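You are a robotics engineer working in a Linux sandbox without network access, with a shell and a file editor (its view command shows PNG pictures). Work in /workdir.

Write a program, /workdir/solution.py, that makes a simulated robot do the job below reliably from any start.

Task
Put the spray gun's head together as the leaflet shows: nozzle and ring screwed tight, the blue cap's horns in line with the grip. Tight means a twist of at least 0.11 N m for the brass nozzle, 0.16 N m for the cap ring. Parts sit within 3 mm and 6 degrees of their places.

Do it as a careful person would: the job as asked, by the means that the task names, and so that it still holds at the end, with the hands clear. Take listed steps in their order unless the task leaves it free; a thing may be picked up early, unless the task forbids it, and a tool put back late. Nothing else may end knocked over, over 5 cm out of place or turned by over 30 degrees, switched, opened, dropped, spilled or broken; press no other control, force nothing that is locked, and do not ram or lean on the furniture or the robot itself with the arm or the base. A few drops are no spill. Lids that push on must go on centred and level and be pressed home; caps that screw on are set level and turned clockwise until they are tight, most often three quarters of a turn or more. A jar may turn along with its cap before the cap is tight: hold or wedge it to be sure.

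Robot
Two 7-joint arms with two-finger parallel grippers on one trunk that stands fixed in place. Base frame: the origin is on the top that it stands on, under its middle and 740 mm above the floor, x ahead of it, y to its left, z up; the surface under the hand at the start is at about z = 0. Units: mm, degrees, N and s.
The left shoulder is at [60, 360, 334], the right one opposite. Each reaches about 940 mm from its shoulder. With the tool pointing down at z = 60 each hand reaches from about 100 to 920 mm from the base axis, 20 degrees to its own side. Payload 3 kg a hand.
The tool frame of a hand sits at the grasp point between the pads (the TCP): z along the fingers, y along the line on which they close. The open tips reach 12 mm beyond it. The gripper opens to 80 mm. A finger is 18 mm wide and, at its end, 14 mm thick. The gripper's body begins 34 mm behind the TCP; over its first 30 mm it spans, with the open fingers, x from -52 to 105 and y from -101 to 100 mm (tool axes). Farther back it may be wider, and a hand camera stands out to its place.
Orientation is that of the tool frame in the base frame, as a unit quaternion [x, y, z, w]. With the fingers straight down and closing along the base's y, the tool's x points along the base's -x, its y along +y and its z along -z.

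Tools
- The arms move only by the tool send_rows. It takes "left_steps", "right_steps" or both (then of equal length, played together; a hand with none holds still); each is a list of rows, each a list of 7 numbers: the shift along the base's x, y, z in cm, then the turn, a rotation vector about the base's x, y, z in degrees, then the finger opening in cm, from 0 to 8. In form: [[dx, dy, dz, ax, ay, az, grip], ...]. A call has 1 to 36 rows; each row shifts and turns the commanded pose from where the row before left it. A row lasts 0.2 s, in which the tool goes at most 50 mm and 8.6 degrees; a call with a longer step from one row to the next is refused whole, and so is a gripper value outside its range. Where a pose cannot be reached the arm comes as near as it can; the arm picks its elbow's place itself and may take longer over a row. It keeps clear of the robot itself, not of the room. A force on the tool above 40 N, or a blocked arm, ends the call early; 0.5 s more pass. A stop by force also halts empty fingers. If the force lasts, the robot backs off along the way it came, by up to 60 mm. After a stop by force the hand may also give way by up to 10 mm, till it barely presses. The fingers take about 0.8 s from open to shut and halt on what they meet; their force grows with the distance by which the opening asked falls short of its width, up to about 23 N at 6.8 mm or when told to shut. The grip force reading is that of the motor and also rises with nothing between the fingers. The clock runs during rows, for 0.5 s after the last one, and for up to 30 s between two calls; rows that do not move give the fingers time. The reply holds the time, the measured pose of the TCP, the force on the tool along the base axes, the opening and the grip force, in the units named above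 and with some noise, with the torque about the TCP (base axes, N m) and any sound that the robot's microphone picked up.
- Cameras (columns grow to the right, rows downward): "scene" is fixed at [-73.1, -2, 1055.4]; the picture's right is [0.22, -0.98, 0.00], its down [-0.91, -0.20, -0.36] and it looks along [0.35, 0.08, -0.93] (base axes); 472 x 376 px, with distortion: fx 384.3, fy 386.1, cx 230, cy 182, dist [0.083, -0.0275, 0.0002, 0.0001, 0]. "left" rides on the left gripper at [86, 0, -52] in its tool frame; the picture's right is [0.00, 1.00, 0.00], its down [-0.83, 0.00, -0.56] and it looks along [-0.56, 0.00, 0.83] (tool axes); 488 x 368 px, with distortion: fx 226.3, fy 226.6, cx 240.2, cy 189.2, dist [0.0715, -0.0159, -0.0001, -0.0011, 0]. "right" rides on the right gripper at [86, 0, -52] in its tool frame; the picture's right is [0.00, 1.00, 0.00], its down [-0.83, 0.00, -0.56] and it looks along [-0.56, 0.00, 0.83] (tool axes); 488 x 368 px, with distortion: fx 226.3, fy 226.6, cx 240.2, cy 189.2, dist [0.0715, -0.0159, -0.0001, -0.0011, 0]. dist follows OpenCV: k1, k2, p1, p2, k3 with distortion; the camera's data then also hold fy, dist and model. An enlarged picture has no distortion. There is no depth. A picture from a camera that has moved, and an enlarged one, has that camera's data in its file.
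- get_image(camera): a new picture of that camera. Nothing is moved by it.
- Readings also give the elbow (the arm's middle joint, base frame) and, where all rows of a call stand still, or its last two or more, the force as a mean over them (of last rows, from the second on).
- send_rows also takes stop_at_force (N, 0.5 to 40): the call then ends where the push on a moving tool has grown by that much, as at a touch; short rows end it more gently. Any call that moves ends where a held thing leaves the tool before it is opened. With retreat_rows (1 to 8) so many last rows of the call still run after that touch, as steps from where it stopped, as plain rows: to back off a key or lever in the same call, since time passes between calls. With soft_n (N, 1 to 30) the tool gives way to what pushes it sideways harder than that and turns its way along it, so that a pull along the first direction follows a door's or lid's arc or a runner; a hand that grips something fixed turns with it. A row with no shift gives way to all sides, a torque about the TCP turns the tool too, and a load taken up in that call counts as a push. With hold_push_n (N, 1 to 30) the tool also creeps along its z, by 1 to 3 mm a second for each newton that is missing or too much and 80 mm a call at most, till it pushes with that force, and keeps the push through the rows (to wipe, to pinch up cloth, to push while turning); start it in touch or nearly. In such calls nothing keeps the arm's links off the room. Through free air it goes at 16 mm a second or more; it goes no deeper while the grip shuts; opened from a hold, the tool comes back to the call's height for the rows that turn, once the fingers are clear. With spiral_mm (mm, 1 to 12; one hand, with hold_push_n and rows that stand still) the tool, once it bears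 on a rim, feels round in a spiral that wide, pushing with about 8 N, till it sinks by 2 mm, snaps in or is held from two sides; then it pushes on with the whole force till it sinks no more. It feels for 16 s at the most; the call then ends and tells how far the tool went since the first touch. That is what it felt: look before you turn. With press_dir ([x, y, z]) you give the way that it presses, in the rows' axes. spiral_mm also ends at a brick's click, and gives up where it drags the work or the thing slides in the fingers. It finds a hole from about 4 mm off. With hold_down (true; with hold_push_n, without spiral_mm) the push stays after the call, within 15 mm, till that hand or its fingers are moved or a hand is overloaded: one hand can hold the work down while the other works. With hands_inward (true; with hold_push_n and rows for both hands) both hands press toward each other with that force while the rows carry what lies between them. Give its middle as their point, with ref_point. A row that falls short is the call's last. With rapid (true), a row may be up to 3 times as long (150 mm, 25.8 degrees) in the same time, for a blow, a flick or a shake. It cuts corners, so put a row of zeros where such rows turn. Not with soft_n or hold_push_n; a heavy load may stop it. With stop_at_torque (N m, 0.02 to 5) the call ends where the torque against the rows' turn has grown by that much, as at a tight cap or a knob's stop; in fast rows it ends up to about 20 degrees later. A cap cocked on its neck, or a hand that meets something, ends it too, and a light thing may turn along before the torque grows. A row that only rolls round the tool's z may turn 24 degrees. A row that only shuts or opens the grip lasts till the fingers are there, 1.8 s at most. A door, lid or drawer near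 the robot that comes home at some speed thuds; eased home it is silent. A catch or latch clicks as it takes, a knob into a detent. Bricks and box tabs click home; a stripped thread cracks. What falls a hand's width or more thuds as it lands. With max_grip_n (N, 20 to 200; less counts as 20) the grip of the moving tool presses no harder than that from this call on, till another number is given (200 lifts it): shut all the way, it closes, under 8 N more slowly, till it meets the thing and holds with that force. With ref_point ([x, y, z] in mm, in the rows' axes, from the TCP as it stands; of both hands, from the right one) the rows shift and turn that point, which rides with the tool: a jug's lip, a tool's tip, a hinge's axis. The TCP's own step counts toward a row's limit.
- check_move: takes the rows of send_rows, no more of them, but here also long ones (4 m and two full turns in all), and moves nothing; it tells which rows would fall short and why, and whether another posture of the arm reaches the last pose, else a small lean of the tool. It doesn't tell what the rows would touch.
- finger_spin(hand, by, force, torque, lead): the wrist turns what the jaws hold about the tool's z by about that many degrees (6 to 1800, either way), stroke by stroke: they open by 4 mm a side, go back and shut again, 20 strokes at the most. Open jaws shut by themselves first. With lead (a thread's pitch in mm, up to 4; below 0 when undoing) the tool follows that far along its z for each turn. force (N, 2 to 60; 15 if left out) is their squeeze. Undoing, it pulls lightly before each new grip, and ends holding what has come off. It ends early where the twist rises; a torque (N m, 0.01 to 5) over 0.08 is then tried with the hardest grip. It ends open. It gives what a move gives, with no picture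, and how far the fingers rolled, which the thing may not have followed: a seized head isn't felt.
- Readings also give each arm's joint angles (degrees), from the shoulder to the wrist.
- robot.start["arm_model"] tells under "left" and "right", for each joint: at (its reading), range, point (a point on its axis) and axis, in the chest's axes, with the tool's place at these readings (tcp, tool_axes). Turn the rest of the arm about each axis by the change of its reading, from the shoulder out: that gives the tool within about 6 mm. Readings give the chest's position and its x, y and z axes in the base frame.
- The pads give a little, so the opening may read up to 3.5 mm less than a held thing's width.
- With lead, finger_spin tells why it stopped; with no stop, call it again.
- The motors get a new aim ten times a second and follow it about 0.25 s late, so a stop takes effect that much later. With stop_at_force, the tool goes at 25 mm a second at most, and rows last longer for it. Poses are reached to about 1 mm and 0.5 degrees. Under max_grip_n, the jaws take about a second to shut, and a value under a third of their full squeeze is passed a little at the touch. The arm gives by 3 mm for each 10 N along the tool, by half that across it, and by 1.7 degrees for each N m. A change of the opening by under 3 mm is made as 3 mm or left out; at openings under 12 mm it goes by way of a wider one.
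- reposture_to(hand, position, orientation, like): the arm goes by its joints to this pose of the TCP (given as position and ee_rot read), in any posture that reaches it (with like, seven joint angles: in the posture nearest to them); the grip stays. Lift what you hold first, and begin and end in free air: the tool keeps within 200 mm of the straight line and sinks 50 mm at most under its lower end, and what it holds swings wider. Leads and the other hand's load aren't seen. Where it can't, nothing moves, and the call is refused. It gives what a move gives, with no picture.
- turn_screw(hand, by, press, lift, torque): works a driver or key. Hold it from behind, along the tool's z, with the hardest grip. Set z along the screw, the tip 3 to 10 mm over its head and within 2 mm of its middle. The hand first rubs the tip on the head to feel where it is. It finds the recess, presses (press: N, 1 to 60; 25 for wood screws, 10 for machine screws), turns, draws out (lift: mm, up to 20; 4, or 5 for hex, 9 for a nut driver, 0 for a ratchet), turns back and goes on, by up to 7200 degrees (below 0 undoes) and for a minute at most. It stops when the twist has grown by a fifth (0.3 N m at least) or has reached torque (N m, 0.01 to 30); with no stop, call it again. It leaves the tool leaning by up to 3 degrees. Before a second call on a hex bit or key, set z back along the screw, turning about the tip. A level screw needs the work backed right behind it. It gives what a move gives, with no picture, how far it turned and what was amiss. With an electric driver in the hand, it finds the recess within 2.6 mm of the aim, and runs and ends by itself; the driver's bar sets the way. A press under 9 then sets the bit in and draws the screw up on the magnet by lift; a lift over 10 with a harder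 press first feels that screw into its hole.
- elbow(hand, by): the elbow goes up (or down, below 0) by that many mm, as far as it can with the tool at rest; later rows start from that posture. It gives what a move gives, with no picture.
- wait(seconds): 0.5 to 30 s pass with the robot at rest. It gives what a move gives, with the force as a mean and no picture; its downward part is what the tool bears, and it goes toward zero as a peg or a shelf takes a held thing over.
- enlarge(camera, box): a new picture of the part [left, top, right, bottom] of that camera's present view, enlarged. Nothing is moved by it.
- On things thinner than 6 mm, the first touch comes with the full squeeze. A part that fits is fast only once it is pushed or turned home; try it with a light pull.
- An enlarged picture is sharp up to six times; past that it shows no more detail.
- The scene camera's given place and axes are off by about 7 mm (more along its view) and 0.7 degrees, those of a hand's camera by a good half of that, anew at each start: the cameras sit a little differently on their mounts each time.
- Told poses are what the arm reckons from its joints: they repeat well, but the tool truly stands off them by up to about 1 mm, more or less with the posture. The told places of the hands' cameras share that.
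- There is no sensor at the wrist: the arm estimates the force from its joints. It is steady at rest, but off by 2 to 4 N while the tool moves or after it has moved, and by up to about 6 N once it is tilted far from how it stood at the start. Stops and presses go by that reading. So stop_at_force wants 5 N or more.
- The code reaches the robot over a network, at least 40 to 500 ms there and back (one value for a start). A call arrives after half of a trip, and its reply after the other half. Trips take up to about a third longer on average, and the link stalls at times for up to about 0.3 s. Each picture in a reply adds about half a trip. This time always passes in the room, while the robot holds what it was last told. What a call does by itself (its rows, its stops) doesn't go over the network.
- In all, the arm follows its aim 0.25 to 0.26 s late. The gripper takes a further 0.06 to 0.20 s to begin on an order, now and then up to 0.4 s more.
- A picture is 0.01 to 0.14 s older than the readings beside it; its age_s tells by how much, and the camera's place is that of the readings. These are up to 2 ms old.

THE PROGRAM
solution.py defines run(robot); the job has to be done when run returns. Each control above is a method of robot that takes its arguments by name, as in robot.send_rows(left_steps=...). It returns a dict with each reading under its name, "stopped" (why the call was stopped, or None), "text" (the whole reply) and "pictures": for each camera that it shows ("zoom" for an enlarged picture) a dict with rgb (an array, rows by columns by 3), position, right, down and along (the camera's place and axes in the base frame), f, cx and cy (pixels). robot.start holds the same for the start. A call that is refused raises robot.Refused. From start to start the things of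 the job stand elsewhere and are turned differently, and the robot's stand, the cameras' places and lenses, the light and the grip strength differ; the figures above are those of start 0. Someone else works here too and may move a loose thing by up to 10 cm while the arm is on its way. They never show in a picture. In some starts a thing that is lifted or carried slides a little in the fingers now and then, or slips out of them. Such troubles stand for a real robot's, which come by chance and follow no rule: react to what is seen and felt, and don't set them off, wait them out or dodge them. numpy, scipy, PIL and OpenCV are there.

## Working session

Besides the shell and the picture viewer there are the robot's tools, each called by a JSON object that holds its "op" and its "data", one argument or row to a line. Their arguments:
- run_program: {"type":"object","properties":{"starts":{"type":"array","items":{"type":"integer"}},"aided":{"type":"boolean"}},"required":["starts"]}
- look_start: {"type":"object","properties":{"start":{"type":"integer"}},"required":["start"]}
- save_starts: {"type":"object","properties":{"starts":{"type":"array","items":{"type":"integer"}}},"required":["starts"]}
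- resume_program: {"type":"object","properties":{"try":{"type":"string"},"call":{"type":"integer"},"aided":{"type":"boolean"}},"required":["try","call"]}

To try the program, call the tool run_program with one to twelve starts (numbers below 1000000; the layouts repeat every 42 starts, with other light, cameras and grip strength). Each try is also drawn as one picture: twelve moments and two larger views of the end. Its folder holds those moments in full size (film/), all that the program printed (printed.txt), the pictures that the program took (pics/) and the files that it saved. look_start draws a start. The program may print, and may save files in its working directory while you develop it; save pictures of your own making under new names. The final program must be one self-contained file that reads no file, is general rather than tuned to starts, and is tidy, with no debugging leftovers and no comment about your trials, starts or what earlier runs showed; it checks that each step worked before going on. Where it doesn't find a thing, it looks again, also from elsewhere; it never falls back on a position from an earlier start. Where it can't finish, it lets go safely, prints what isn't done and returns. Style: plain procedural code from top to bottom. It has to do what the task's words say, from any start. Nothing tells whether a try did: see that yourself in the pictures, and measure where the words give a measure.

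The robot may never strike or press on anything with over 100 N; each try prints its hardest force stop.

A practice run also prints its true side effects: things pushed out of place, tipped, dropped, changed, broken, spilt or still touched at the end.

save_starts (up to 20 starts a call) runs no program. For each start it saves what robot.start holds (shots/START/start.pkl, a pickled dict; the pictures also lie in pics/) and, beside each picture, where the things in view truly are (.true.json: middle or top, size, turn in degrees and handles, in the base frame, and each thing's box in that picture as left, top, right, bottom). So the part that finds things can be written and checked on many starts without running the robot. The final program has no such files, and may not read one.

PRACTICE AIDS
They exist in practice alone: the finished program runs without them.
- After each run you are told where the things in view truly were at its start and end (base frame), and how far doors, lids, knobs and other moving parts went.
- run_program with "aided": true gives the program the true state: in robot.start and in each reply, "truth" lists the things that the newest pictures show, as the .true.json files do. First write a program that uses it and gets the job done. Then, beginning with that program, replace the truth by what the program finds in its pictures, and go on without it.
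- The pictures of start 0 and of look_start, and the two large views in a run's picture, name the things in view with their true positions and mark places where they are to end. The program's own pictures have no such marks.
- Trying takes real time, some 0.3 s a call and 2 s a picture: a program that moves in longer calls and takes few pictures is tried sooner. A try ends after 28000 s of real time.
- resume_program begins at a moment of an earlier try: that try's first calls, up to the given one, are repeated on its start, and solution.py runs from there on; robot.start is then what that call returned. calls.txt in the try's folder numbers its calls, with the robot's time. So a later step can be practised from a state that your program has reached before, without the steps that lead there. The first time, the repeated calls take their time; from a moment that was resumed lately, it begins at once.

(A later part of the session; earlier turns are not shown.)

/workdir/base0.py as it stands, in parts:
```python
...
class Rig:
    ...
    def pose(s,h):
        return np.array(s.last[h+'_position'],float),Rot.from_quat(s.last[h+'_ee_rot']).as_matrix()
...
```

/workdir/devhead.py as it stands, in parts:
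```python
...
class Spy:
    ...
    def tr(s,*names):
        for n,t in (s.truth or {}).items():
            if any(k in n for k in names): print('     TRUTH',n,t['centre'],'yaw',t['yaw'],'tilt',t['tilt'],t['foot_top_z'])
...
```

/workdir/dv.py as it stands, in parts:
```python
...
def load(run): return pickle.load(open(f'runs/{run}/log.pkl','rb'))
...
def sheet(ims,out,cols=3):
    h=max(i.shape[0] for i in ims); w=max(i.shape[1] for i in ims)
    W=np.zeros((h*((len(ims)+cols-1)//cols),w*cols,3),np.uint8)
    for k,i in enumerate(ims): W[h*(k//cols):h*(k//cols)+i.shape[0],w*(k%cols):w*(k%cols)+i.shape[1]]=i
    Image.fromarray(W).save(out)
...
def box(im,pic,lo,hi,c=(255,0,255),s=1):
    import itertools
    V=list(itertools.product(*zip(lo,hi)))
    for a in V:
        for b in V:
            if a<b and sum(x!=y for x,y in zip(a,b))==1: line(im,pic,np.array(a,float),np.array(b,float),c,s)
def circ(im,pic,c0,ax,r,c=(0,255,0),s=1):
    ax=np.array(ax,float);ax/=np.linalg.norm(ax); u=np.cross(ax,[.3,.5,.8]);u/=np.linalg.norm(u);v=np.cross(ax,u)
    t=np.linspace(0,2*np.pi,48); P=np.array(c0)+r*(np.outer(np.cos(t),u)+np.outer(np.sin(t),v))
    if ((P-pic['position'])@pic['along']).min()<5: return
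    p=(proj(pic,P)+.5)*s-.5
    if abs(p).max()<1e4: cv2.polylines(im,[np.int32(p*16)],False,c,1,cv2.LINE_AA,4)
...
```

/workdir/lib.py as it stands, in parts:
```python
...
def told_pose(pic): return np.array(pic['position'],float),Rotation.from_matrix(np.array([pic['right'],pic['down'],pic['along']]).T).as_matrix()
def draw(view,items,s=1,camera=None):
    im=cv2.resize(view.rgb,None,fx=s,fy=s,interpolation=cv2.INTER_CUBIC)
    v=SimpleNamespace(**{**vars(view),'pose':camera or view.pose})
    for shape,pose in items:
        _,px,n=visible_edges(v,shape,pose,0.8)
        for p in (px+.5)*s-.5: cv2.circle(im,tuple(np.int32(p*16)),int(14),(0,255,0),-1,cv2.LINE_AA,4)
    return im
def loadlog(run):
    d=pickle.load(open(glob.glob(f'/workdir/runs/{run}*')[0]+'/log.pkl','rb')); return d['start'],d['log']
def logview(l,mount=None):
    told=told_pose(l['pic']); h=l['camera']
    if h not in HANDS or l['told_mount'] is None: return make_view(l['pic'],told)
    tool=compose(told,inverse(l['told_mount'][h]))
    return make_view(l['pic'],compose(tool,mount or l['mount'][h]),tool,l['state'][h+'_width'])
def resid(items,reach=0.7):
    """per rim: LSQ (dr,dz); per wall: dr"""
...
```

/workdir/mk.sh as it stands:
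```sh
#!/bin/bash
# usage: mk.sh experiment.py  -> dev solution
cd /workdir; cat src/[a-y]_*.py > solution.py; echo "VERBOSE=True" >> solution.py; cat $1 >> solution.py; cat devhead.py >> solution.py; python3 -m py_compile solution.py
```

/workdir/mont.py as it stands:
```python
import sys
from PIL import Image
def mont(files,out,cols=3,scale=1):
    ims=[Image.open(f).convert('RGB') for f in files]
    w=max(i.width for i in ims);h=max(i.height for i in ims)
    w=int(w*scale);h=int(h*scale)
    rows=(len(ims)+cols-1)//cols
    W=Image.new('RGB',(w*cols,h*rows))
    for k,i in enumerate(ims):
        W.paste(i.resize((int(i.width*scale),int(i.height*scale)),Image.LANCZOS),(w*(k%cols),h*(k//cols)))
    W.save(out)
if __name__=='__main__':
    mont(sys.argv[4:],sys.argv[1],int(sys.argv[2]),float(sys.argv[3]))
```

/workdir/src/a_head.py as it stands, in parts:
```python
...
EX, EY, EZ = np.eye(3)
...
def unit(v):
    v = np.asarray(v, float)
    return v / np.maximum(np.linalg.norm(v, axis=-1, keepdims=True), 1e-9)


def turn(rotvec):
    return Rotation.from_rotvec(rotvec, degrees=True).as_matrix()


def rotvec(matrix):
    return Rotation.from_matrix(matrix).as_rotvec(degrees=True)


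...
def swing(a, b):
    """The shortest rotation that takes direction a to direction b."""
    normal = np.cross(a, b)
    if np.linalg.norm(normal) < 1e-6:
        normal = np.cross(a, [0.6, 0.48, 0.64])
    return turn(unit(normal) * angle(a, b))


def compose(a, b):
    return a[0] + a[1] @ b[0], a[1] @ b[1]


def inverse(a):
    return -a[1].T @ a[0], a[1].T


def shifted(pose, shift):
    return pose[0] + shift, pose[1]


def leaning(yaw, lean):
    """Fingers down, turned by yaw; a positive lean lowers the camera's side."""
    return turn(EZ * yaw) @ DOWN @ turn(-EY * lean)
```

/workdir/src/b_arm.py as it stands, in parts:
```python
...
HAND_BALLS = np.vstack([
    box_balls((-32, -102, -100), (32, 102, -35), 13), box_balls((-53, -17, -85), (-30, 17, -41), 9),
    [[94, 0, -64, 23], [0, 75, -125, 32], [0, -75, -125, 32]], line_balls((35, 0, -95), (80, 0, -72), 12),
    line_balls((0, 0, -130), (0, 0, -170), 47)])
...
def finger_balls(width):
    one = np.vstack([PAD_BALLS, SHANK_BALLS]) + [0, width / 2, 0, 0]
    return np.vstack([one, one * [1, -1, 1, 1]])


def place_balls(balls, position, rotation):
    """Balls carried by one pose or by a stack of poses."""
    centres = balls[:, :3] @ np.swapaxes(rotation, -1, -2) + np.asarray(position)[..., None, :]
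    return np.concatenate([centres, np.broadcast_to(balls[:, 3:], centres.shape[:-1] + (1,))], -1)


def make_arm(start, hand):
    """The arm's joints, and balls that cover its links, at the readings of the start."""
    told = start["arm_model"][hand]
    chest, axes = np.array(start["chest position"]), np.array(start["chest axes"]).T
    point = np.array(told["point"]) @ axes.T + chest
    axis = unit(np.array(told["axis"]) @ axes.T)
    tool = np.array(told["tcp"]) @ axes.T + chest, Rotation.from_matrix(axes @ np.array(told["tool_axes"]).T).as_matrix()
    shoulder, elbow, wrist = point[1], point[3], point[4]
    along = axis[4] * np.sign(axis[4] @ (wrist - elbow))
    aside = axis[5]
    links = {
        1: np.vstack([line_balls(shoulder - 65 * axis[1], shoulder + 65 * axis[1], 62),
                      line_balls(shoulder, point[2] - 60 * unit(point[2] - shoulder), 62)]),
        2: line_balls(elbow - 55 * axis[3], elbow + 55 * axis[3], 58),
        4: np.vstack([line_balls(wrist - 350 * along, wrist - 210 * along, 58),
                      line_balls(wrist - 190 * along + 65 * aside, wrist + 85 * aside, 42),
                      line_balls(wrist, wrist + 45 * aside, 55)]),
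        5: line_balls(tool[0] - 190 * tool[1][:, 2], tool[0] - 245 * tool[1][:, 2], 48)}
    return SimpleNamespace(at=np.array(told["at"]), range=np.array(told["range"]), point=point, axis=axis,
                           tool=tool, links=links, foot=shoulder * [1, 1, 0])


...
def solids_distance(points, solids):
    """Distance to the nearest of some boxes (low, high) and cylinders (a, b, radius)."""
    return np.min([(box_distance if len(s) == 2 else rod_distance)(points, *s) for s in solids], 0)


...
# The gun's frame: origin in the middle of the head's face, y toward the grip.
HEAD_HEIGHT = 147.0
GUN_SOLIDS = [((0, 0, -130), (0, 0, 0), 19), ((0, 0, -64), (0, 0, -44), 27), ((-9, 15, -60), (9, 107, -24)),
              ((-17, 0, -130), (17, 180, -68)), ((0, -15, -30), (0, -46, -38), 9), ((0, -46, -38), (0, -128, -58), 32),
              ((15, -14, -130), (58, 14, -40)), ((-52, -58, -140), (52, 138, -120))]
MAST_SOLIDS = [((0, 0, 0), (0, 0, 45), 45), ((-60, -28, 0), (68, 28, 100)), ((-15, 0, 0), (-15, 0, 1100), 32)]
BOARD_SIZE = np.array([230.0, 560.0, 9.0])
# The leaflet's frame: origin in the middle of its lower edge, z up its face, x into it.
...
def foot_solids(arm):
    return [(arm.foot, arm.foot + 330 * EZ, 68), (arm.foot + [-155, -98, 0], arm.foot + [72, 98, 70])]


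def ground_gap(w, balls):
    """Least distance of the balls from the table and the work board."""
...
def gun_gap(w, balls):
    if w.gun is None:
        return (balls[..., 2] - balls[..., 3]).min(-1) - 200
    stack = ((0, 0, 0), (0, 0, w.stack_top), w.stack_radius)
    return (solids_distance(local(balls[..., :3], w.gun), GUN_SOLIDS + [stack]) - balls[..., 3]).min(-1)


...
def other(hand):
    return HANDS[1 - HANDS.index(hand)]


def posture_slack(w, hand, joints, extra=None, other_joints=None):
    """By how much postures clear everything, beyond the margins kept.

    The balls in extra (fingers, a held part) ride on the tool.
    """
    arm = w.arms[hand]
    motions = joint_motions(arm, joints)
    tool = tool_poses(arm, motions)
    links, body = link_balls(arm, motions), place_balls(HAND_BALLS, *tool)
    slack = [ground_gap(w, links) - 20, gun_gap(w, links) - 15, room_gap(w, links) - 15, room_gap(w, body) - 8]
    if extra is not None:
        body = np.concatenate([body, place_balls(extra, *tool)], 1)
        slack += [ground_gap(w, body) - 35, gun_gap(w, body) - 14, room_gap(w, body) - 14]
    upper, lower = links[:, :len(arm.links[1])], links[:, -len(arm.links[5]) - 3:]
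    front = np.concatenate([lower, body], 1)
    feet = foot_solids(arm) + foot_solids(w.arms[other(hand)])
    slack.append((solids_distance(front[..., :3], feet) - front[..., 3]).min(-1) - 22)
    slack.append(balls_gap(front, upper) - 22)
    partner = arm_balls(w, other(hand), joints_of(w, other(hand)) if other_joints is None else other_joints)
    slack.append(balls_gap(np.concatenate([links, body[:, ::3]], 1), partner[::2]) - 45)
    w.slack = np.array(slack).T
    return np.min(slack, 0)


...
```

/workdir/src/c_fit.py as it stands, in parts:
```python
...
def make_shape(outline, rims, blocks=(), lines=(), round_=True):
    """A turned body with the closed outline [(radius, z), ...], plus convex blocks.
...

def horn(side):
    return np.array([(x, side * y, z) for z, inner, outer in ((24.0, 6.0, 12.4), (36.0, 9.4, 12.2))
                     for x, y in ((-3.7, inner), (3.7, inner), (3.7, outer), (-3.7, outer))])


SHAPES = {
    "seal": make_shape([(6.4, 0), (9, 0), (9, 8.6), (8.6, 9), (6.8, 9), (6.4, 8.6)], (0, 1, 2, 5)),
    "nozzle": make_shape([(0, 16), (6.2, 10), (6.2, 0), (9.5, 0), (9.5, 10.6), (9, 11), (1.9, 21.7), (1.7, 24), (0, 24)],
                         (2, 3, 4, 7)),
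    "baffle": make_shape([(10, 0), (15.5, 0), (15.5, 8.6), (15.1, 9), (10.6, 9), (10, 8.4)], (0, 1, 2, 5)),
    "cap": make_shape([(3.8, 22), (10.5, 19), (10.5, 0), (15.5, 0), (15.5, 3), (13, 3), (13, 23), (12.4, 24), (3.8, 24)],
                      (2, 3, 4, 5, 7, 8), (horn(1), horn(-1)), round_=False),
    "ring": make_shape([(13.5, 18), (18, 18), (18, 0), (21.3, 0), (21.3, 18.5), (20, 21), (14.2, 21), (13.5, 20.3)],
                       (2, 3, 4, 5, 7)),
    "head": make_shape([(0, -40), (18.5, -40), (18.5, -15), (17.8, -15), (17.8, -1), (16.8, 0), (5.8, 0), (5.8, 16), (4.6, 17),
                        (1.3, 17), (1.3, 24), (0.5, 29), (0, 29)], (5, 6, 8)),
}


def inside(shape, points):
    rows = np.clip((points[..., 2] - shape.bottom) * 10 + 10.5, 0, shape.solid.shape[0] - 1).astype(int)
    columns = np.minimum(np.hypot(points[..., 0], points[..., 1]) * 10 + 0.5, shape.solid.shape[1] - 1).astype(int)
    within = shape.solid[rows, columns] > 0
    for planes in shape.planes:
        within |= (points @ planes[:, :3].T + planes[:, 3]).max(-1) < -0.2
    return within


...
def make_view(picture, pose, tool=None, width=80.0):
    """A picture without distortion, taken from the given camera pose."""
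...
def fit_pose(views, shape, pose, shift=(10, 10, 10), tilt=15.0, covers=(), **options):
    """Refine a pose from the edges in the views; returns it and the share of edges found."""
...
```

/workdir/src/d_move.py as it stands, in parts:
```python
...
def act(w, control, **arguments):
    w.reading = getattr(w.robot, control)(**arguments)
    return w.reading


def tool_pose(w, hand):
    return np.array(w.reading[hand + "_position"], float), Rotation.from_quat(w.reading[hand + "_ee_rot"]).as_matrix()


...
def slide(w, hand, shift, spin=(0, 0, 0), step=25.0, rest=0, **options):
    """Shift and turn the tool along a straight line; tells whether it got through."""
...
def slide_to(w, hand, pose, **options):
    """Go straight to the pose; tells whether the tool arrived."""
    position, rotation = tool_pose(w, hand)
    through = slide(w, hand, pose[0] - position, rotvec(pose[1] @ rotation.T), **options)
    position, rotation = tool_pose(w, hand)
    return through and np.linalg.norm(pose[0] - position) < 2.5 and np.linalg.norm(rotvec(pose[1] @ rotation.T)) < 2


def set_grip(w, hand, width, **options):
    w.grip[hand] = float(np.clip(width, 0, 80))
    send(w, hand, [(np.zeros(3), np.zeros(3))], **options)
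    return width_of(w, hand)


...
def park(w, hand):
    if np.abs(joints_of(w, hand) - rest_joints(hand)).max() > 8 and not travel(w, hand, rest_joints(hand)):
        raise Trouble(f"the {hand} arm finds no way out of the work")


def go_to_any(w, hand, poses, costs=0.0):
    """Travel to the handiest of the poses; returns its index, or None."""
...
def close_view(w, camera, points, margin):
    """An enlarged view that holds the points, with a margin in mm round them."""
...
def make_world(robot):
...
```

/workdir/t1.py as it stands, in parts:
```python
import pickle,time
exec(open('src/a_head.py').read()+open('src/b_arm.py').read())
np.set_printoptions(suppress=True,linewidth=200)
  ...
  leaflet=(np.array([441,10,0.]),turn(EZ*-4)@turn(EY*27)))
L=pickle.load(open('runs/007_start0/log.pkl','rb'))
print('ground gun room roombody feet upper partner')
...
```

View /workdir/pics/m3.png

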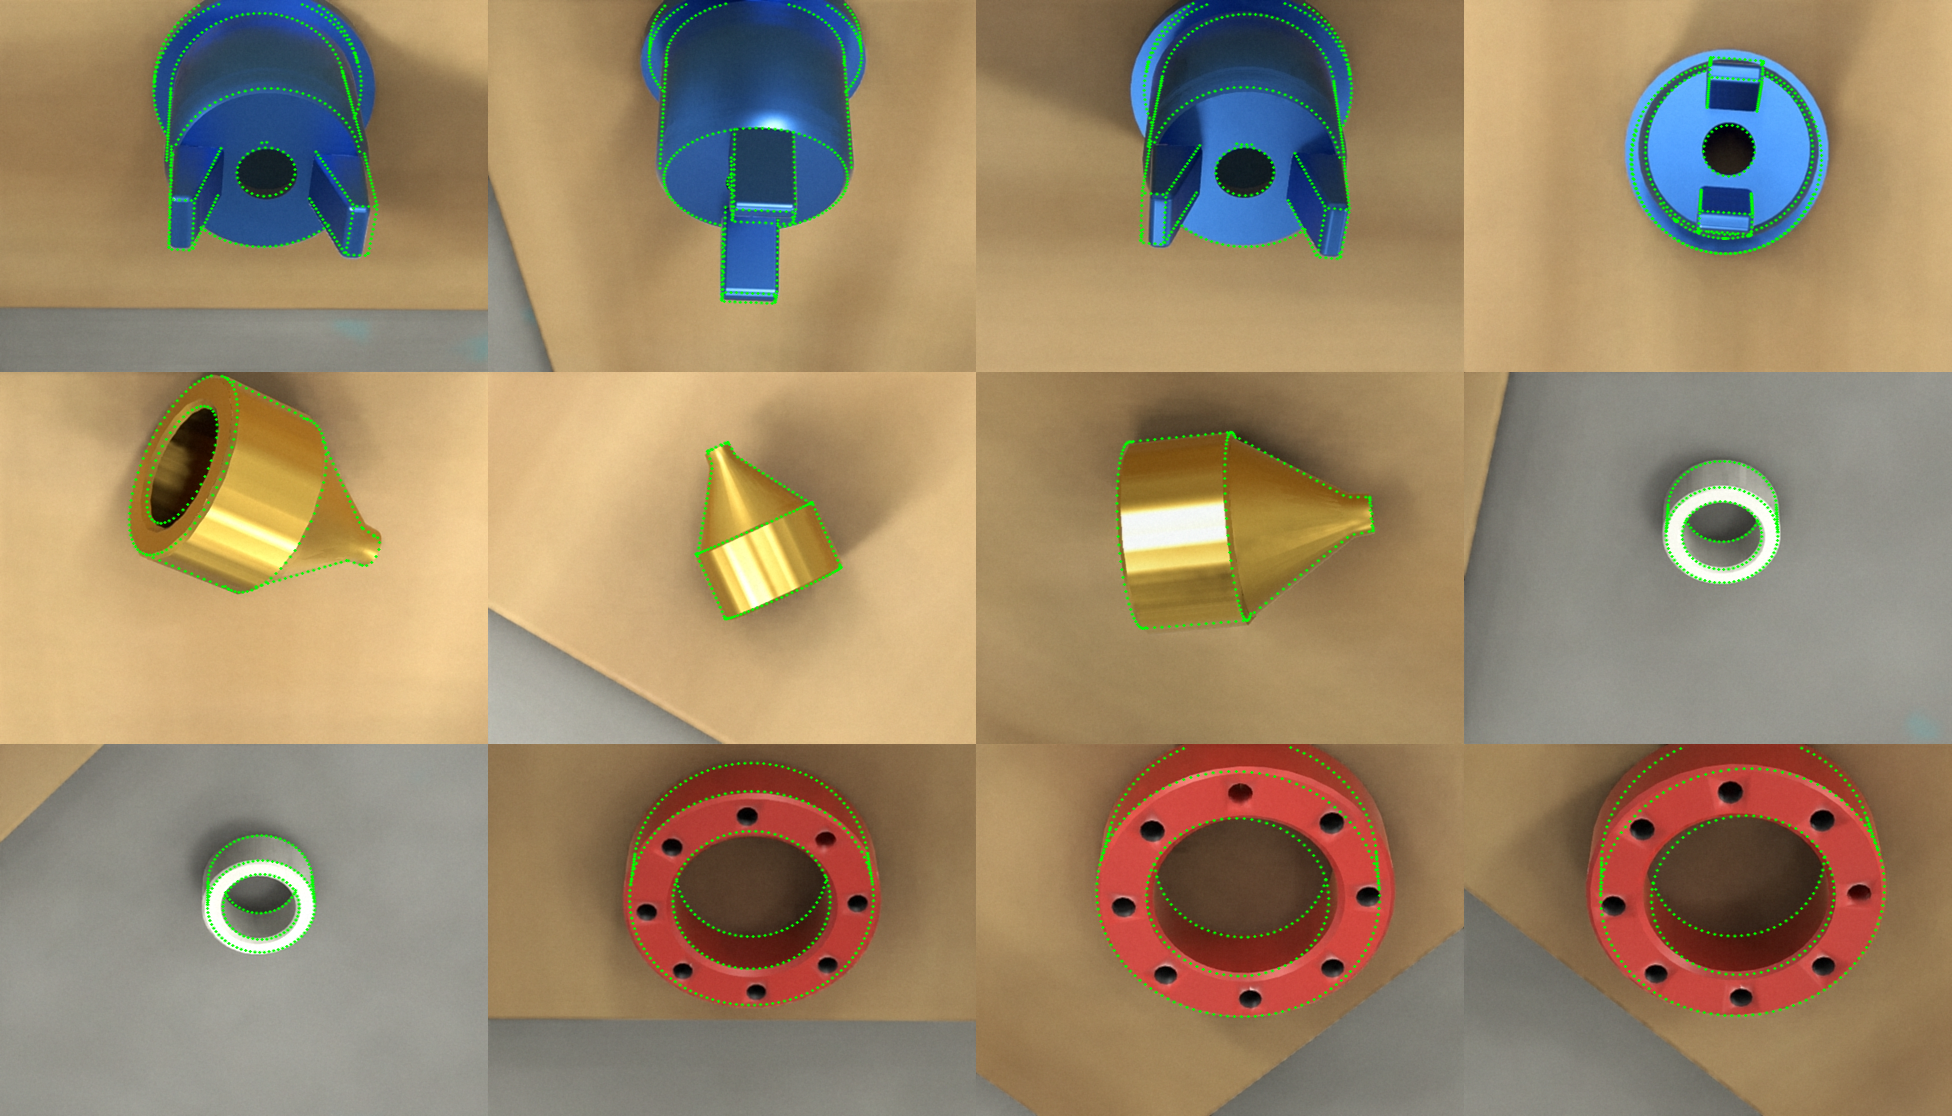

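```bash
cd /workdir; python3 - <<'E'
import re
s=open('src/c_fit.py').read()
a=s.index('def horn(side)'); b=s.index('def inside(')
s=s[:a]+'''def horn(side):
    return np.array([(x, side * y, z) for z, inner, outer in ((24.0, 6.0, 12.0), (35.8, 9.4, 11.8))
                     for x, y in ((-3.5, inner), (3.5, inner), (3.5, outer), (-3.5, outer))])


SHAPES = {
    "seal": make_shape([(6.25, 0), (9.3, 0), (9.3, 8.7), (9, 9), (6.7, 9), (6.25, 8.5)], (0, 1, 2, 5)),
    "nozzle": make_shape([(0, 16), (6.1, 10), (6.1, 0), (9.6, 0), (9.6, 10.5), (8.9, 11), (2.1, 21.7), (1.7, 24), (0, 24)],
                         (2, 3, 4, 7)),
    "baffle": make_shape([(10.1, 0), (16.2, 0), (16.2, 8.5), (15.7, 9), (11, 9), (10.1, 8.1)], (0, 1, 2, 4, 5)),
    "cap": make_shape([(3.9, 22), (10.5, 19), (10.5, 0), (16.2, 0), (16.2, 3), (13.3, 3), (13.3, 22.5), (12, 24), (3.9, 24)],
                      (2, 3, 4, 5, 7, 8), (horn(1), horn(-1)), round_=False),
    "ring": make_shape([(13.6, 18), (18.2, 18), (18.2, 0), (22, 0), (22, 18.5), (20.5, 21), (14.4, 21), (13.6, 20.2)],
                       (2, 3, 4, 5, 7)),
    "head": make_shape([(0, -40), (19, -40), (19, -15), (18, -15), (18, -1), (17, 0), (6, 0), (6, 15), (4.6, 16),
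                        (1.2, 16), (1.2, 22.5), (0.5, 27), (0, 27)], (5, 8)),
}


'''+s[b:]
open('src/c_fit.py','w').write(s)
E
cat > t2.py <<'E'
from lib import *
import dv
s,L=loadlog('009'); mount=pickle.load(open('mount0.pkl','rb'))
ims=[]
for name,c,R in (('cap',[349,-98,9],turn(EZ*-4)),('baffle',[347,354,9],np.eye(3))):
    vs=[logview(l,mount) for l in L if l['tag']==name]
    p=(np.array(c,float),R)
    p,sh=fit_pose(vs,SHAPES[name],p,tilt=0.2); print(name,p[0],p[1][:,2],rotvec(p[1]),sh)
    resid([(v,v.pose,SHAPES[name],p) for v in vs],.7)
    ims+=[draw(v,[(SHAPES[name],p)]) for v in vs[:3 if name=='cap' else 1]]
# ring from the earlier run
import json
pic=json.load(open('runs/006_start0/pics/032_zoom.json')); pic['rgb']=cv2.imread('runs/006_start0/pics/032_zoom.png')[...,::-1].copy()
v=make_view(pic,compose(compose(told_pose(pic),inverse(L[2]['told_mount']['right'])),mount))
p,sh=fit_pose([v],SHAPES['ring'],(np.array([121,-20,0.]),np.eye(3)),shift=(3,3,.05),tilt=.1); print('ring',p[0],sh); resid([(v,v.pose,SHAPES['ring'],p)],1); ims.append(draw(v,[(SHAPES['ring'],p)]))
def aspic(v): return dict(position=v.pose[0],right=v.pose[1][:,0],down=v.pose[1][:,1],along=v.pose[1][:,2],f=v.focal,cx=v.centre[0],cy=v.centre[1])
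def solids(im,v,S,o=0,c=(255,0,255)):
    for x in S:
        if len(x)==2: dv.box(im,aspic(v),np.add(x[0],o),np.add(x[1],o),c)
        else:
            for t in np.linspace(0,1,2+int(np.linalg.norm(np.subtract(x[1],x[0]))/120)): dv.circ(im,aspic(v),o+np.add(x[0],t*np.subtract(x[1],x[0])),np.subtract(x[1],x[0]),x[2])
arm=make_arm(s,'left')
for i in (17,18,19,20):
    v=logview(L[i],mount); im=v.rgb.copy(); solids(im,v,MAST_SOLIDS+foot_solids(arm)); ims.append(im)
L7=pickle.load(open('runs/007_start0/log.pkl','rb'))
for i in (8,9,16):
    pic=L7[i]['pic']; v=make_view(pic,compose(compose(told_pose(pic),inverse(L[2]['told_mount']['right'])),mount)); im=v.rgb.copy()
    solids(im,v,GUN_SOLIDS,np.array([259.85,95.4,148.8])); solids(im,v,MAST_SOLIDS); ims.append(im)
sheet(ims,'pics/m3.png',4)
E
python3 t2.py
```

```text
cap [348.63 -97.82   8.97] [0. 0. 1.] [-0.14  0.09 -4.64] 0.7229299539449032
   ('other',) dr,dz [-0.07  0.  ] n 1237 q 0.77 inl 0.33
   ('rim', 10.5, 0.0) dr,dz [0.53 0.33] n 12 q 0.77 inl 0.42
   ('rim', 12.0, 24.0) dr,dz [-0.01  0.08] n 606 q 0.83 inl 0.47
   ('rim', 13.3, 3.0) dr,dz [0.16 0.09] n 319 q 0.82 inl 0.52
   ('rim', 16.2, 0.0) dr,dz [0.19 0.19] n 297 q 0.93 inl 0.43
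   ('rim', 16.2, 3.0) dr,dz [0.31 0.14] n 605 q 0.96 inl 0.47
   ('rim', 3.9, 24.0) dr,dz [0.   0.16] n 186 q 0.92 inl 0.59
   ('wall', 13.3, 3.0, 22.5, 'hi') dr,dz [0.16 0.  ] n 160 q 0.93 inl 0.53
   ('wall', 13.3, 3.0, 22.5, 'lo') dr,dz [0.16 0.  ] n 160 q 0.93 inl 0.50
   ('wall', 16.2, 0.0, 3.0, 'hi') dr,dz [0.27 0.  ] n 32 q 0.96 inl 0.50
   ('wall', 16.2, 0.0, 3.0, 'lo') dr,dz [0.22 0.  ] n 24 q 0.89 inl 0.51
baffle [346.86 354.16   9.33] [-0.   -0.01  1.  ] [ 0.33 -0.1  -0.  ] 0.8018263741585118
   ('rim', 10.1, 0.0) dr,dz [0.27 0.05] n 179 q 0.78 inl 0.48
   ('rim', 10.1, 8.1) dr,dz [ 0.09 -0.1 ] n 378 q 0.94 inl 0.47
   ('rim', 11.0, 9.0) dr,dz [-0.17 -0.  ] n 414 q 0.84 inl 0.44
   ('rim', 16.2, 0.0) dr,dz [0.29 0.6 ] n 234 q 0.85 inl 0.52
   ('rim', 16.2, 8.5) dr,dz [ 0.19 -0.32] n 609 q 0.91 inl 0.46
   ('wall', 16.2, 0.0, 8.5, 'hi') dr,dz [0.21 0.  ] n 54 q 0.88 inl 0.43
   ('wall', 16.2, 0.0, 8.5, 'lo') dr,dz [0.22 0.  ] n 54 q 0.88 inl 0.58
ring [121.53 -18.72   0.04] 0.5378079741993202
   ('rim', 13.6, 20.2) dr,dz [ 0.41 -0.6 ] n 170 q 0.80 inl 0.36
   ('rim', 18.2, 0.0) dr,dz [ 0.14 -0.09] n 74 q 0.65 inl 0.37
   ('rim', 20.5, 21.0) dr,dz [ 0.57 -0.6 ] n 257 q 0.79 inl 0.41
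   ('rim', 22.0, 0.0) dr,dz [ 0.22 -0.9 ] n 92 q 0.72 inl 0.26
   ('rim', 22.0, 18.5) dr,dz [0.23 0.11] n 218 q 0.90 inl 0.32
   ('wall', 22.0, 0.0, 18.5, 'hi') dr,dz [0.05 0.  ] n 38 q 0.89 inl 0.43
   ('wall', 22.0, 0.0, 18.5, 'lo') dr,dz [-0.07  0.  ] n 38 q 0.83 inl 0.65
   ('wall', 22.0, 18.5, 21.0, 'hi') dr,dz [0.21 0.  ] n 6 q 0.97 inl 0.56
   ('wall', 22.0, 18.5, 21.0, 'lo') dr,dz [0.2 0. ] n 6 q 0.96 inl 0.55
```

View /workdir/pics/m3.png

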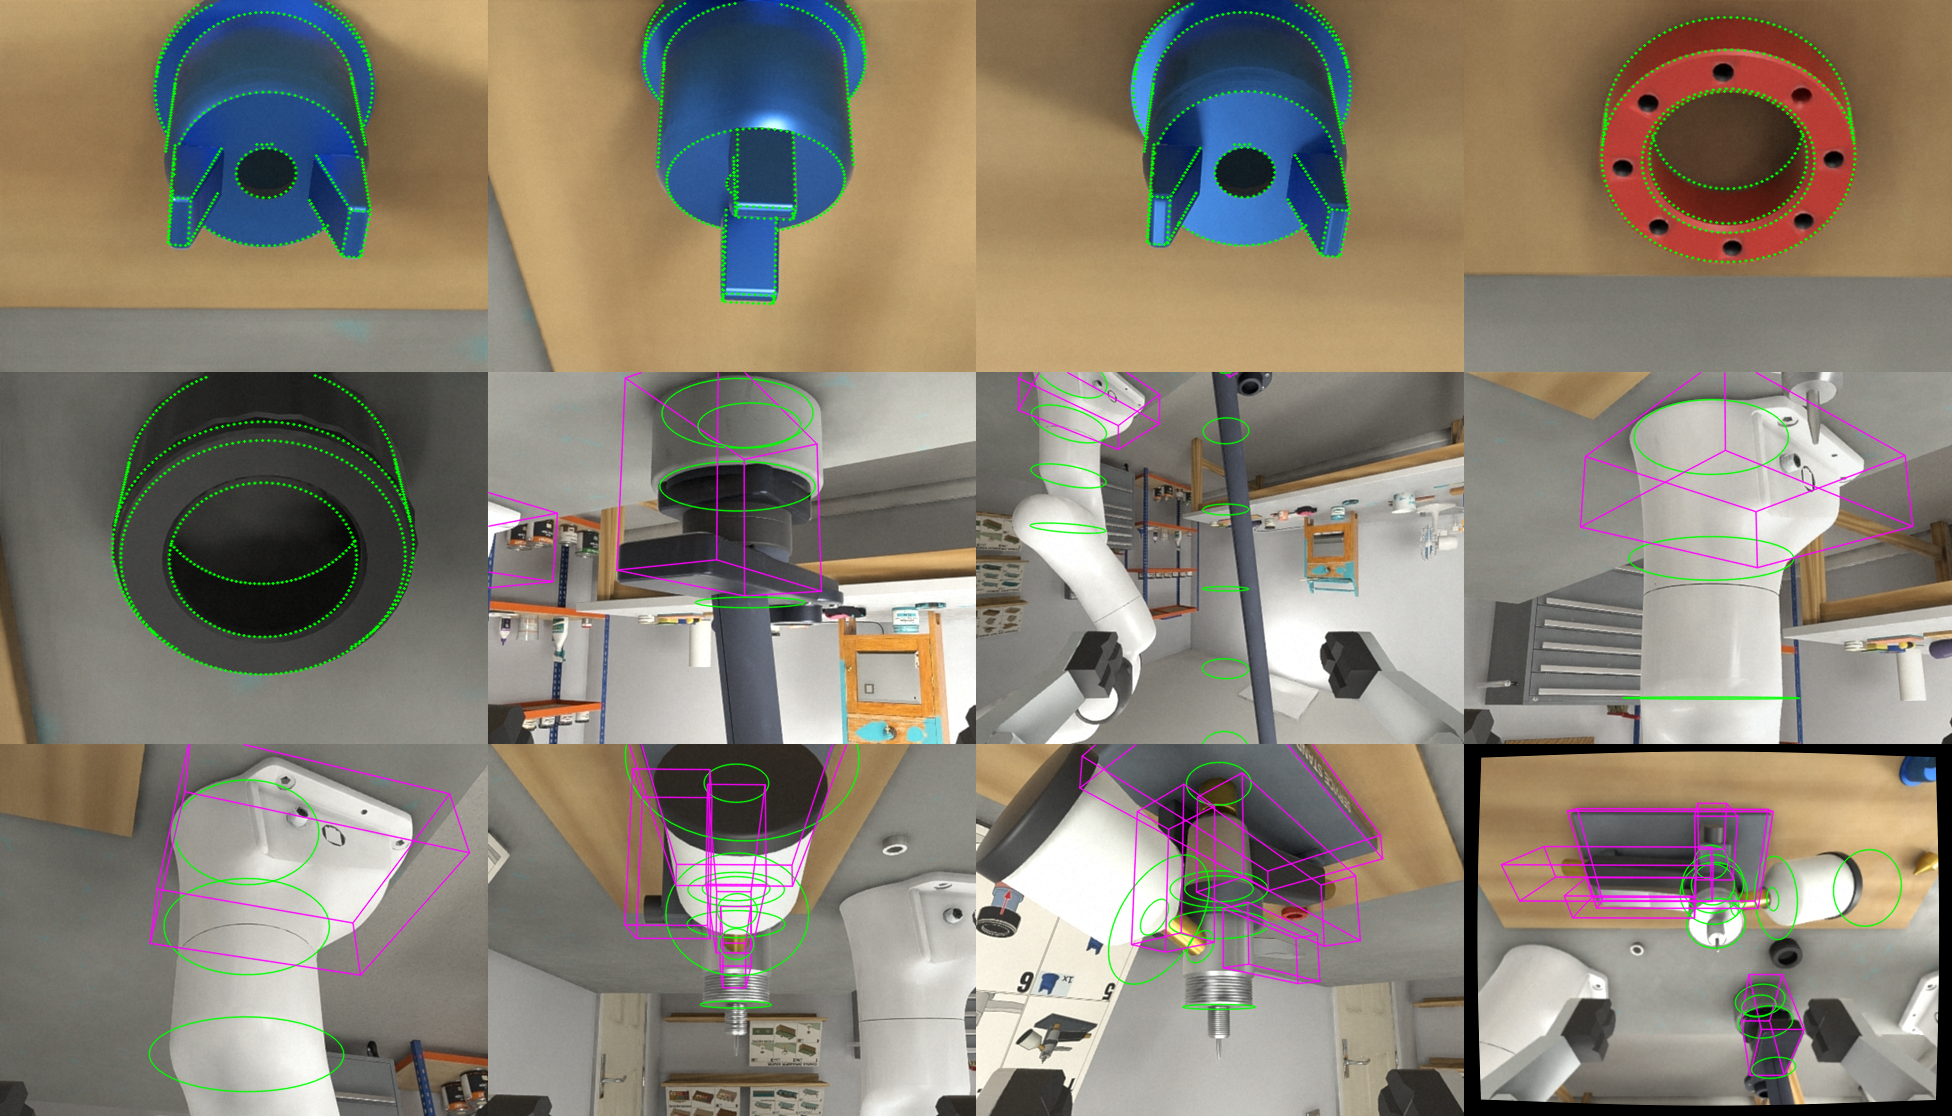

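```bash
cd /workdir; python3 - <<'E'
s=open('src/c_fit.py').read()
s=s.replace('[(10.1, 0), (16.2, 0), (16.2, 8.5), (15.7, 9), (11, 9), (10.1, 8.1)]','[(10.25, 0), (16.45, 0), (16.45, 8.3), (15.8, 9), (10.9, 9), (10.25, 8.1)]')
s=s.replace('(10.5, 0), (16.2, 0), (16.2, 3), (13.3, 3), (13.3, 22.5), (12, 24), (3.9, 24)]','(10.5, 0), (16.45, 0), (16.45, 3), (13.45, 3), (13.45, 22.3), (12, 24), (3.9, 24)]')
s=s.replace('[(13.6, 18), (18.2, 18), (18.2, 0), (22, 0), (22, 18.5), (20.5, 21), (14.4, 21), (13.6, 20.2)]','[(14, 18), (18.3, 18), (18.3, 0), (22.2, 0), (22.2, 19), (21, 21), (14.8, 21), (14, 20.2)]')
open('src/c_fit.py','w').write(s)
s=open('src/b_arm.py').read()
a=s.index('HEAD_HEIGHT ='); b=s.index('BOARD_SIZE =')
s=s[:a]+'''HEAD_HEIGHT = 149.0
GUN_SOLIDS = [((0, 0, -130), (0, 0, 0), 19), ((0, 0, -70), (0, 0, -48), 27), ((-9, 15, -62), (9, 107, -26)),
              ((0, 0, -82), (0, 178, -122), 20), ((0, -15, -28), (0, -46, -38), 9), ((0, -44, -37), (0, -62, -42), 22),
              ((0, -60, -41), (0, -126, -62), 30), ((15, -14, -130), (58, 14, -44)), ((-54, -60, -140), (54, 138, -126))]
MAST_SOLIDS = [((0, 0, 0), (0, 0, 50), 51), ((-75, -28, 45), (68, 28, 100)), ((-12, 0, 60), (-95, 0, 1000), 20)]
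'''+s[b:]
s=s.replace('''    return [(arm.foot, arm.foot + 330 * EZ, 68), (arm.foot + [-155, -98, 0], arm.foot + [72, 98, 70])]''','''    return [(arm.foot, arm.foot + 300 * EZ, 60), (arm.foot, arm.foot + 40 * EZ, 70),
            (arm.foot + [-155, -98, 0], arm.foot + [30, 98, 18]), (arm.foot + [-155, -70, 0], arm.foot + [10, 70, 95])]''')
s=s.replace('''    feet = foot_solids(arm) + foot_solids(w.arms[other(hand)])
    slack.append((solids_distance(front[..., :3], feet) - front[..., 3]).min(-1) - 22)''','''    feet = foot_solids(arm) + foot_solids(w.arms[other(hand)])
    slack.append((solids_distance(front[..., :3], feet) - front[..., 3]).min(-1) - 15)''')
s=s.replace('partner[::2]) - 45)','partner[::2]) - 30)')
open('src/b_arm.py','w').write(s)
E
cat > e2.py <<'E'
def setup(robot):
    w=SimpleNamespace(**pickle.load(open('/workdir/w0.pkl','rb'))) if False else None
def world0(robot):
    first='arm_model' in robot.start
    if not first: robot.start['arm_model']=AM
    if 'pictures' not in robot.start: robot.start['pictures']={}
    w=make_world(robot); robot.w=w
    w.mount['right']=compose(w.told_mount['right'],(np.array([-2.35,4,8.08]),turn([-.33,.03,-.14])))
    w.board=(np.array([280,100,4.5]),np.eye(3)); w.gun=(np.array([259.85,95.38,148.8]),np.eye(3)); w.leaflet=(np.array([441,10,0.]),turn(EZ*-4)@turn(EY*27))
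    return w
def inhand(w,h,name,guess):
    act(w,'wait',seconds=.5)
    p=compose(tool_pose(w,h),guess); v=close_view(w,h,p[0]+p[1][:,2]*SHAPES[name].height/2,SHAPES[name].radius+12)
    p,sh=fit_pose([v],SHAPES[name],compose(v.tool,guess),shift=(3,3,3),tilt=8); g=compose(inverse(v.tool),p)
    print('inhand',name,g[0],'axis',g[1][:,2]*100,'guess',guess[0],guess[1][:,2]*100,sh); return g
def job(robot):
    w=world0(robot); h='right'
    park(w,'left')
    # seal
    part=(np.array([126.1,202.1,0]),np.eye(3)); G=(np.array([126.1,202.1,13.5]),leaning(90,0))
    print(go_to_any(w,h,[shifted(G,EZ*50)]))
    set_grip(w,h,35)
    slide_to(w,h,G,step=8); set_grip(w,h,0); robot.tr('seal')
    g=compose(inverse(G),part)
    slide(w,h,EZ*60); robot.tag='seal_hand'; g=inhand(w,h,'seal',g)
    poses=[]
    for yaw in (180,150,120):
        R=leaning(yaw,0); poses.append((w.gun[0]+EZ*45-R@g[0],R))
    k=go_to_any(w,h,poses); R=poses[k][1]
    slide_to(w,h,(w.gun[0]+EZ*32-R@g[0],R)); act(w,'wait',seconds=.5)
    robot.tag='seal_over'; v=close_view(w,h,[w.gun[0],w.gun[0]+EZ*38],22)
    p,sh=fit_pose([v],SHAPES['seal'],compose(v.tool,g),shift=(1,1,1),tilt=3)
    H,sh2=fit_pose([v],SHAPES['head'],w.gun,shift=(1,1,1),tilt=.01,covers=[(SHAPES['seal'],p)])
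    print(p[0],p[1][:,2]*100,sh,H[0],sh2)
    slide(w,h,(H[0]-p[0])*[1,1,0]-EZ*10)
    for i in range(4):
        ok=slide(w,h,-EZ*6.5,step=2,stop_at_force=8); robot.tr('seal')
        if not ok: break
    act(w,'wait',seconds=.5)
    set_grip(w,h,35); slide(w,h,EZ*45); robot.tr('seal'); robot.tag='seal_on'; close_view(w,h,w.gun[0]+EZ*10,30)
    # nozzle
    ax=unit([-.81,.58,0]); part=(np.array([266.13,-154.29,18.5]),swing(EZ,ax))
    best=[]
    z=-(np.cos(np.radians(40))*EZ+np.sin(np.radians(40))*ax); x=unit(np.cross(np.cross(EZ,ax),z)); x*=np.sign(x[2]); R=np.array([x,np.cross(z,x),z]).T
    G=(part[0]+ax*7+EZ*7,R)
    print('gap',ground_gap(w,place_balls(finger_balls(30),*G)),ground_gap(w,place_balls(HAND_BALLS,*G)),gun_gap(w,place_balls(HAND_BALLS,*G)))
    print(go_to_any(w,h,[shifted(G,EZ*45)]))
E
python3 - <<'E'
import pickle
s=pickle.load(open('/workdir/shots/0/start.pkl','rb'))
open('/workdir/am.py','w').write('AM='+repr(s['arm_model'])+'\n')
E
cat am.py e2.py > e.py; ./mk.sh e.py
```

```text
(no output)
```

{"op": "run_program", "data": {
  "starts": [0],
  "aided": true
}}

```text
start 0: the program ran to its end; ended at 22 s after 11 calls; force stops 1, the hardest at 54 N; side effects: none; picture: runs/010_start0/film.png
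truly, at the start (base frame, mm): nozzle seal middle [126.0, 202.0, 5.0], turned 111.0 degrees; air baffle middle [347.0, 354.0, 14.0], turned -132.0 degrees; air cap middle [349.0, -98.0, 27.0], turned -94.0 degrees; brass nozzle middle [257.0, -148.0, 18.0], turned -125.0 degrees; cap ring middle [121.0, -20.0, 11.0], turned 41.0 degrees; spray gun leaflet middle [537.0, 7.0, 133.0], turned -94.0 degrees
truly, at the end (base frame, mm): nozzle seal middle [126.0, 202.0, 5.0], turned 111.0 degrees; air baffle middle [347.0, 354.0, 14.0], turned -132.0 degrees; air cap middle [349.0, -98.0, 27.0], turned -94.0 degrees; brass nozzle middle [257.0, -148.0, 18.0], turned -125.0 degrees; cap ring middle [121.0, -20.0, 11.0], turned 41.0 degrees; spray gun middle [260.0, 114.0, 93.0], turned -90.0 degrees; spray gun work board middle [280.0, 100.0, 5.0], turned -90.0 degrees; spray gun leaflet middle [537.0, 7.0, 133.0], turned -94.0 degrees
  [1] 1.6 wait r {'seconds': 1} p[571.6, -121.6, 385.6] F[0.0, -0.1, 0.0] T[0.01, 0.01, 0.01] w80.2/0.1 q[20, 1, 5, 109, 0, 70, 25]  
  [4] 4.3 repost l  p[359.0, 611.7, 490.4] F[1.8, 1.1, -1.0] T[0.0, 0.13, -0.04] w80.2/0.1 q[-40, -30, 0, 125, 0, 85, -40] dq0  
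None
  [5] 5.6 send_r r  p[571.6, -121.6, 385.5] F[0.1, -0.1, 0.0] T[0.01, 0.01, -0.01] w35.0/0.2 q[20, 1, 5, 109, 0, 70, 25]  
  [6] 13.4 send_r r  p[380.7, 18.4, 227.0] F[0.7, -0.4, 0.6] T[0.18, 0.03, -0.03] w35.0/0.1 q[32, 0, 17, 136, 0, 44, 11]  
  [7] 17.8 send_r r  p[296.9, 83.4, 161.4] F[-0.3, 1.3, 1.0] T[-0.13, -0.11, 0.06] w34.6/0.1 q[38, 9, 24, 137, -4, 35, 7] stopped in row 19 (right hand): the force on the tool passed its limit at 54 N (the readings are from after the stop); the commanded pose is now the measured one ['stops so far: 1, the hardest at 54 N', 'stopped in row 19 (right hand): the force on the tool passed its limit at 54 N (the readings are from after the stop); the commanded pose is now the measured one']
  [8] 18.9 send_r r  p[296.4, 82.8, 160.7] F[-0.1, 2.2, -0.1] T[-0.35, -0.04, 0.04] w0.0/18.4 q[38, 9, 24, 137, -5, 35, 8]  ['stops so far: 1, the hardest at 54 N']
     TRUTH nozzle seal [126.0, 202.0, 5.0] yaw 111.0 tilt 0 [0.0, 9.0]
  [9] 20.1 send_r r  p[296.2, 82.7, 220.6] F[0.4, 1.2, -0.6] T[0.06, 0.06, -0.08] w0.0/18.3 q[37, 1, 25, 135, 0, 44, 4]  ['stops so far: 1, the hardest at 54 N']
  [10] 21.3 wait r {'seconds': 0.5} p[296.3, 82.8, 220.3] F[0.4, 1.1, -0.8] T[0.05, 0.12, -0.09] w0.0/18.2 q[37, 1, 25, 135, 0, 44, 4]  ['stops so far: 1, the hardest at 54 N']
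inhand seal [ 0.   0.  13.5] axis [  -0.   -0. -100.] guess [ 0.   0.  13.5] [   0.    0. -100.] 0.0
Traceback (most recent call last):
  File "solution.py", line 821, in run
    try: job(spy)
         ~~~^^^^^
  File "solution.py", line 765, in job
    k=go_to_any(w,h,poses); R=poses[k][1]
                              ~~~~~^^^
TypeError: list indices must be integers or slices, not NoneType
calls 11 pics 3 real 15 cpu 1
```

```bash
cd /workdir; R=$(ls -d runs/* | tail -1); cat $R/printed.txt | cut -c1-260 | head -20; python3 mont.py pics/m3.png 3 1 $R/pics/*zoom.png
```

```text
  [1] 1.6 wait r {'seconds': 1} p[571.6, -121.6, 385.6] F[0.0, -0.1, 0.0] T[0.01, 0.01, 0.01] w80.2/0.1 q[20, 1, 5, 109, 0, 70, 25]  
  [4] 4.3 repost l  p[359.0, 611.7, 490.4] F[1.8, 1.1, -1.0] T[0.0, 0.13, -0.04] w80.2/0.1 q[-40, -30, 0, 125, 0, 85, -40] dq0  
None
  [5] 5.6 send_r r  p[571.6, -121.6, 385.5] F[0.1, -0.1, 0.0] T[0.01, 0.01, -0.01] w35.0/0.2 q[20, 1, 5, 109, 0, 70, 25]  
  [6] 13.4 send_r r  p[380.7, 18.4, 227.0] F[0.7, -0.4, 0.6] T[0.18, 0.03, -0.03] w35.0/0.1 q[32, 0, 17, 136, 0, 44, 11]  
  [7] 17.8 send_r r  p[296.9, 83.4, 161.4] F[-0.3, 1.3, 1.0] T[-0.13, -0.11, 0.06] w34.6/0.1 q[38, 9, 24, 137, -4, 35, 7] stopped in row 19 (right hand): the force on the tool passed its limit at 54 N (the readings are from after the stop); the commanded pose 
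  [8] 18.9 send_r r  p[296.4, 82.8, 160.7] F[-0.1, 2.2, -0.1] T[-0.35, -0.04, 0.04] w0.0/18.4 q[38, 9, 24, 137, -5, 35, 8]  ['stops so far: 1, the hardest at 54 N']
     TRUTH nozzle seal [126.0, 202.0, 5.0] yaw 111.0 tilt 0 [0.0, 9.0]
  [9] 20.1 send_r r  p[296.2, 82.7, 220.6] F[0.4, 1.2, -0.6] T[0.06, 0.06, -0.08] w0.0/18.3 q[37, 1, 25, 135, 0, 44, 4]  ['stops so far: 1, the hardest at 54 N']
  [10] 21.3 wait r {'seconds': 0.5} p[296.3, 82.8, 220.3] F[0.4, 1.1, -0.8] T[0.05, 0.12, -0.09] w0.0/18.2 q[37, 1, 25, 135, 0, 44, 4]  ['stops so far: 1, the hardest at 54 N']
inhand seal [ 0.   0.  13.5] axis [  -0.   -0. -100.] guess [ 0.   0.  13.5] [   0.    0. -100.] 0.0
Traceback (most recent call last):
  File "solution.py", line 821, in run
    try: job(spy)
         ~~~^^^^^
  File "solution.py", line 765, in job
    k=go_to_any(w,h,poses); R=poses[k][1]
                              ~~~~~^^^
TypeError: list indices must be integers or slices, not NoneType
calls 11 pics 3 real 15 cpu 1
```

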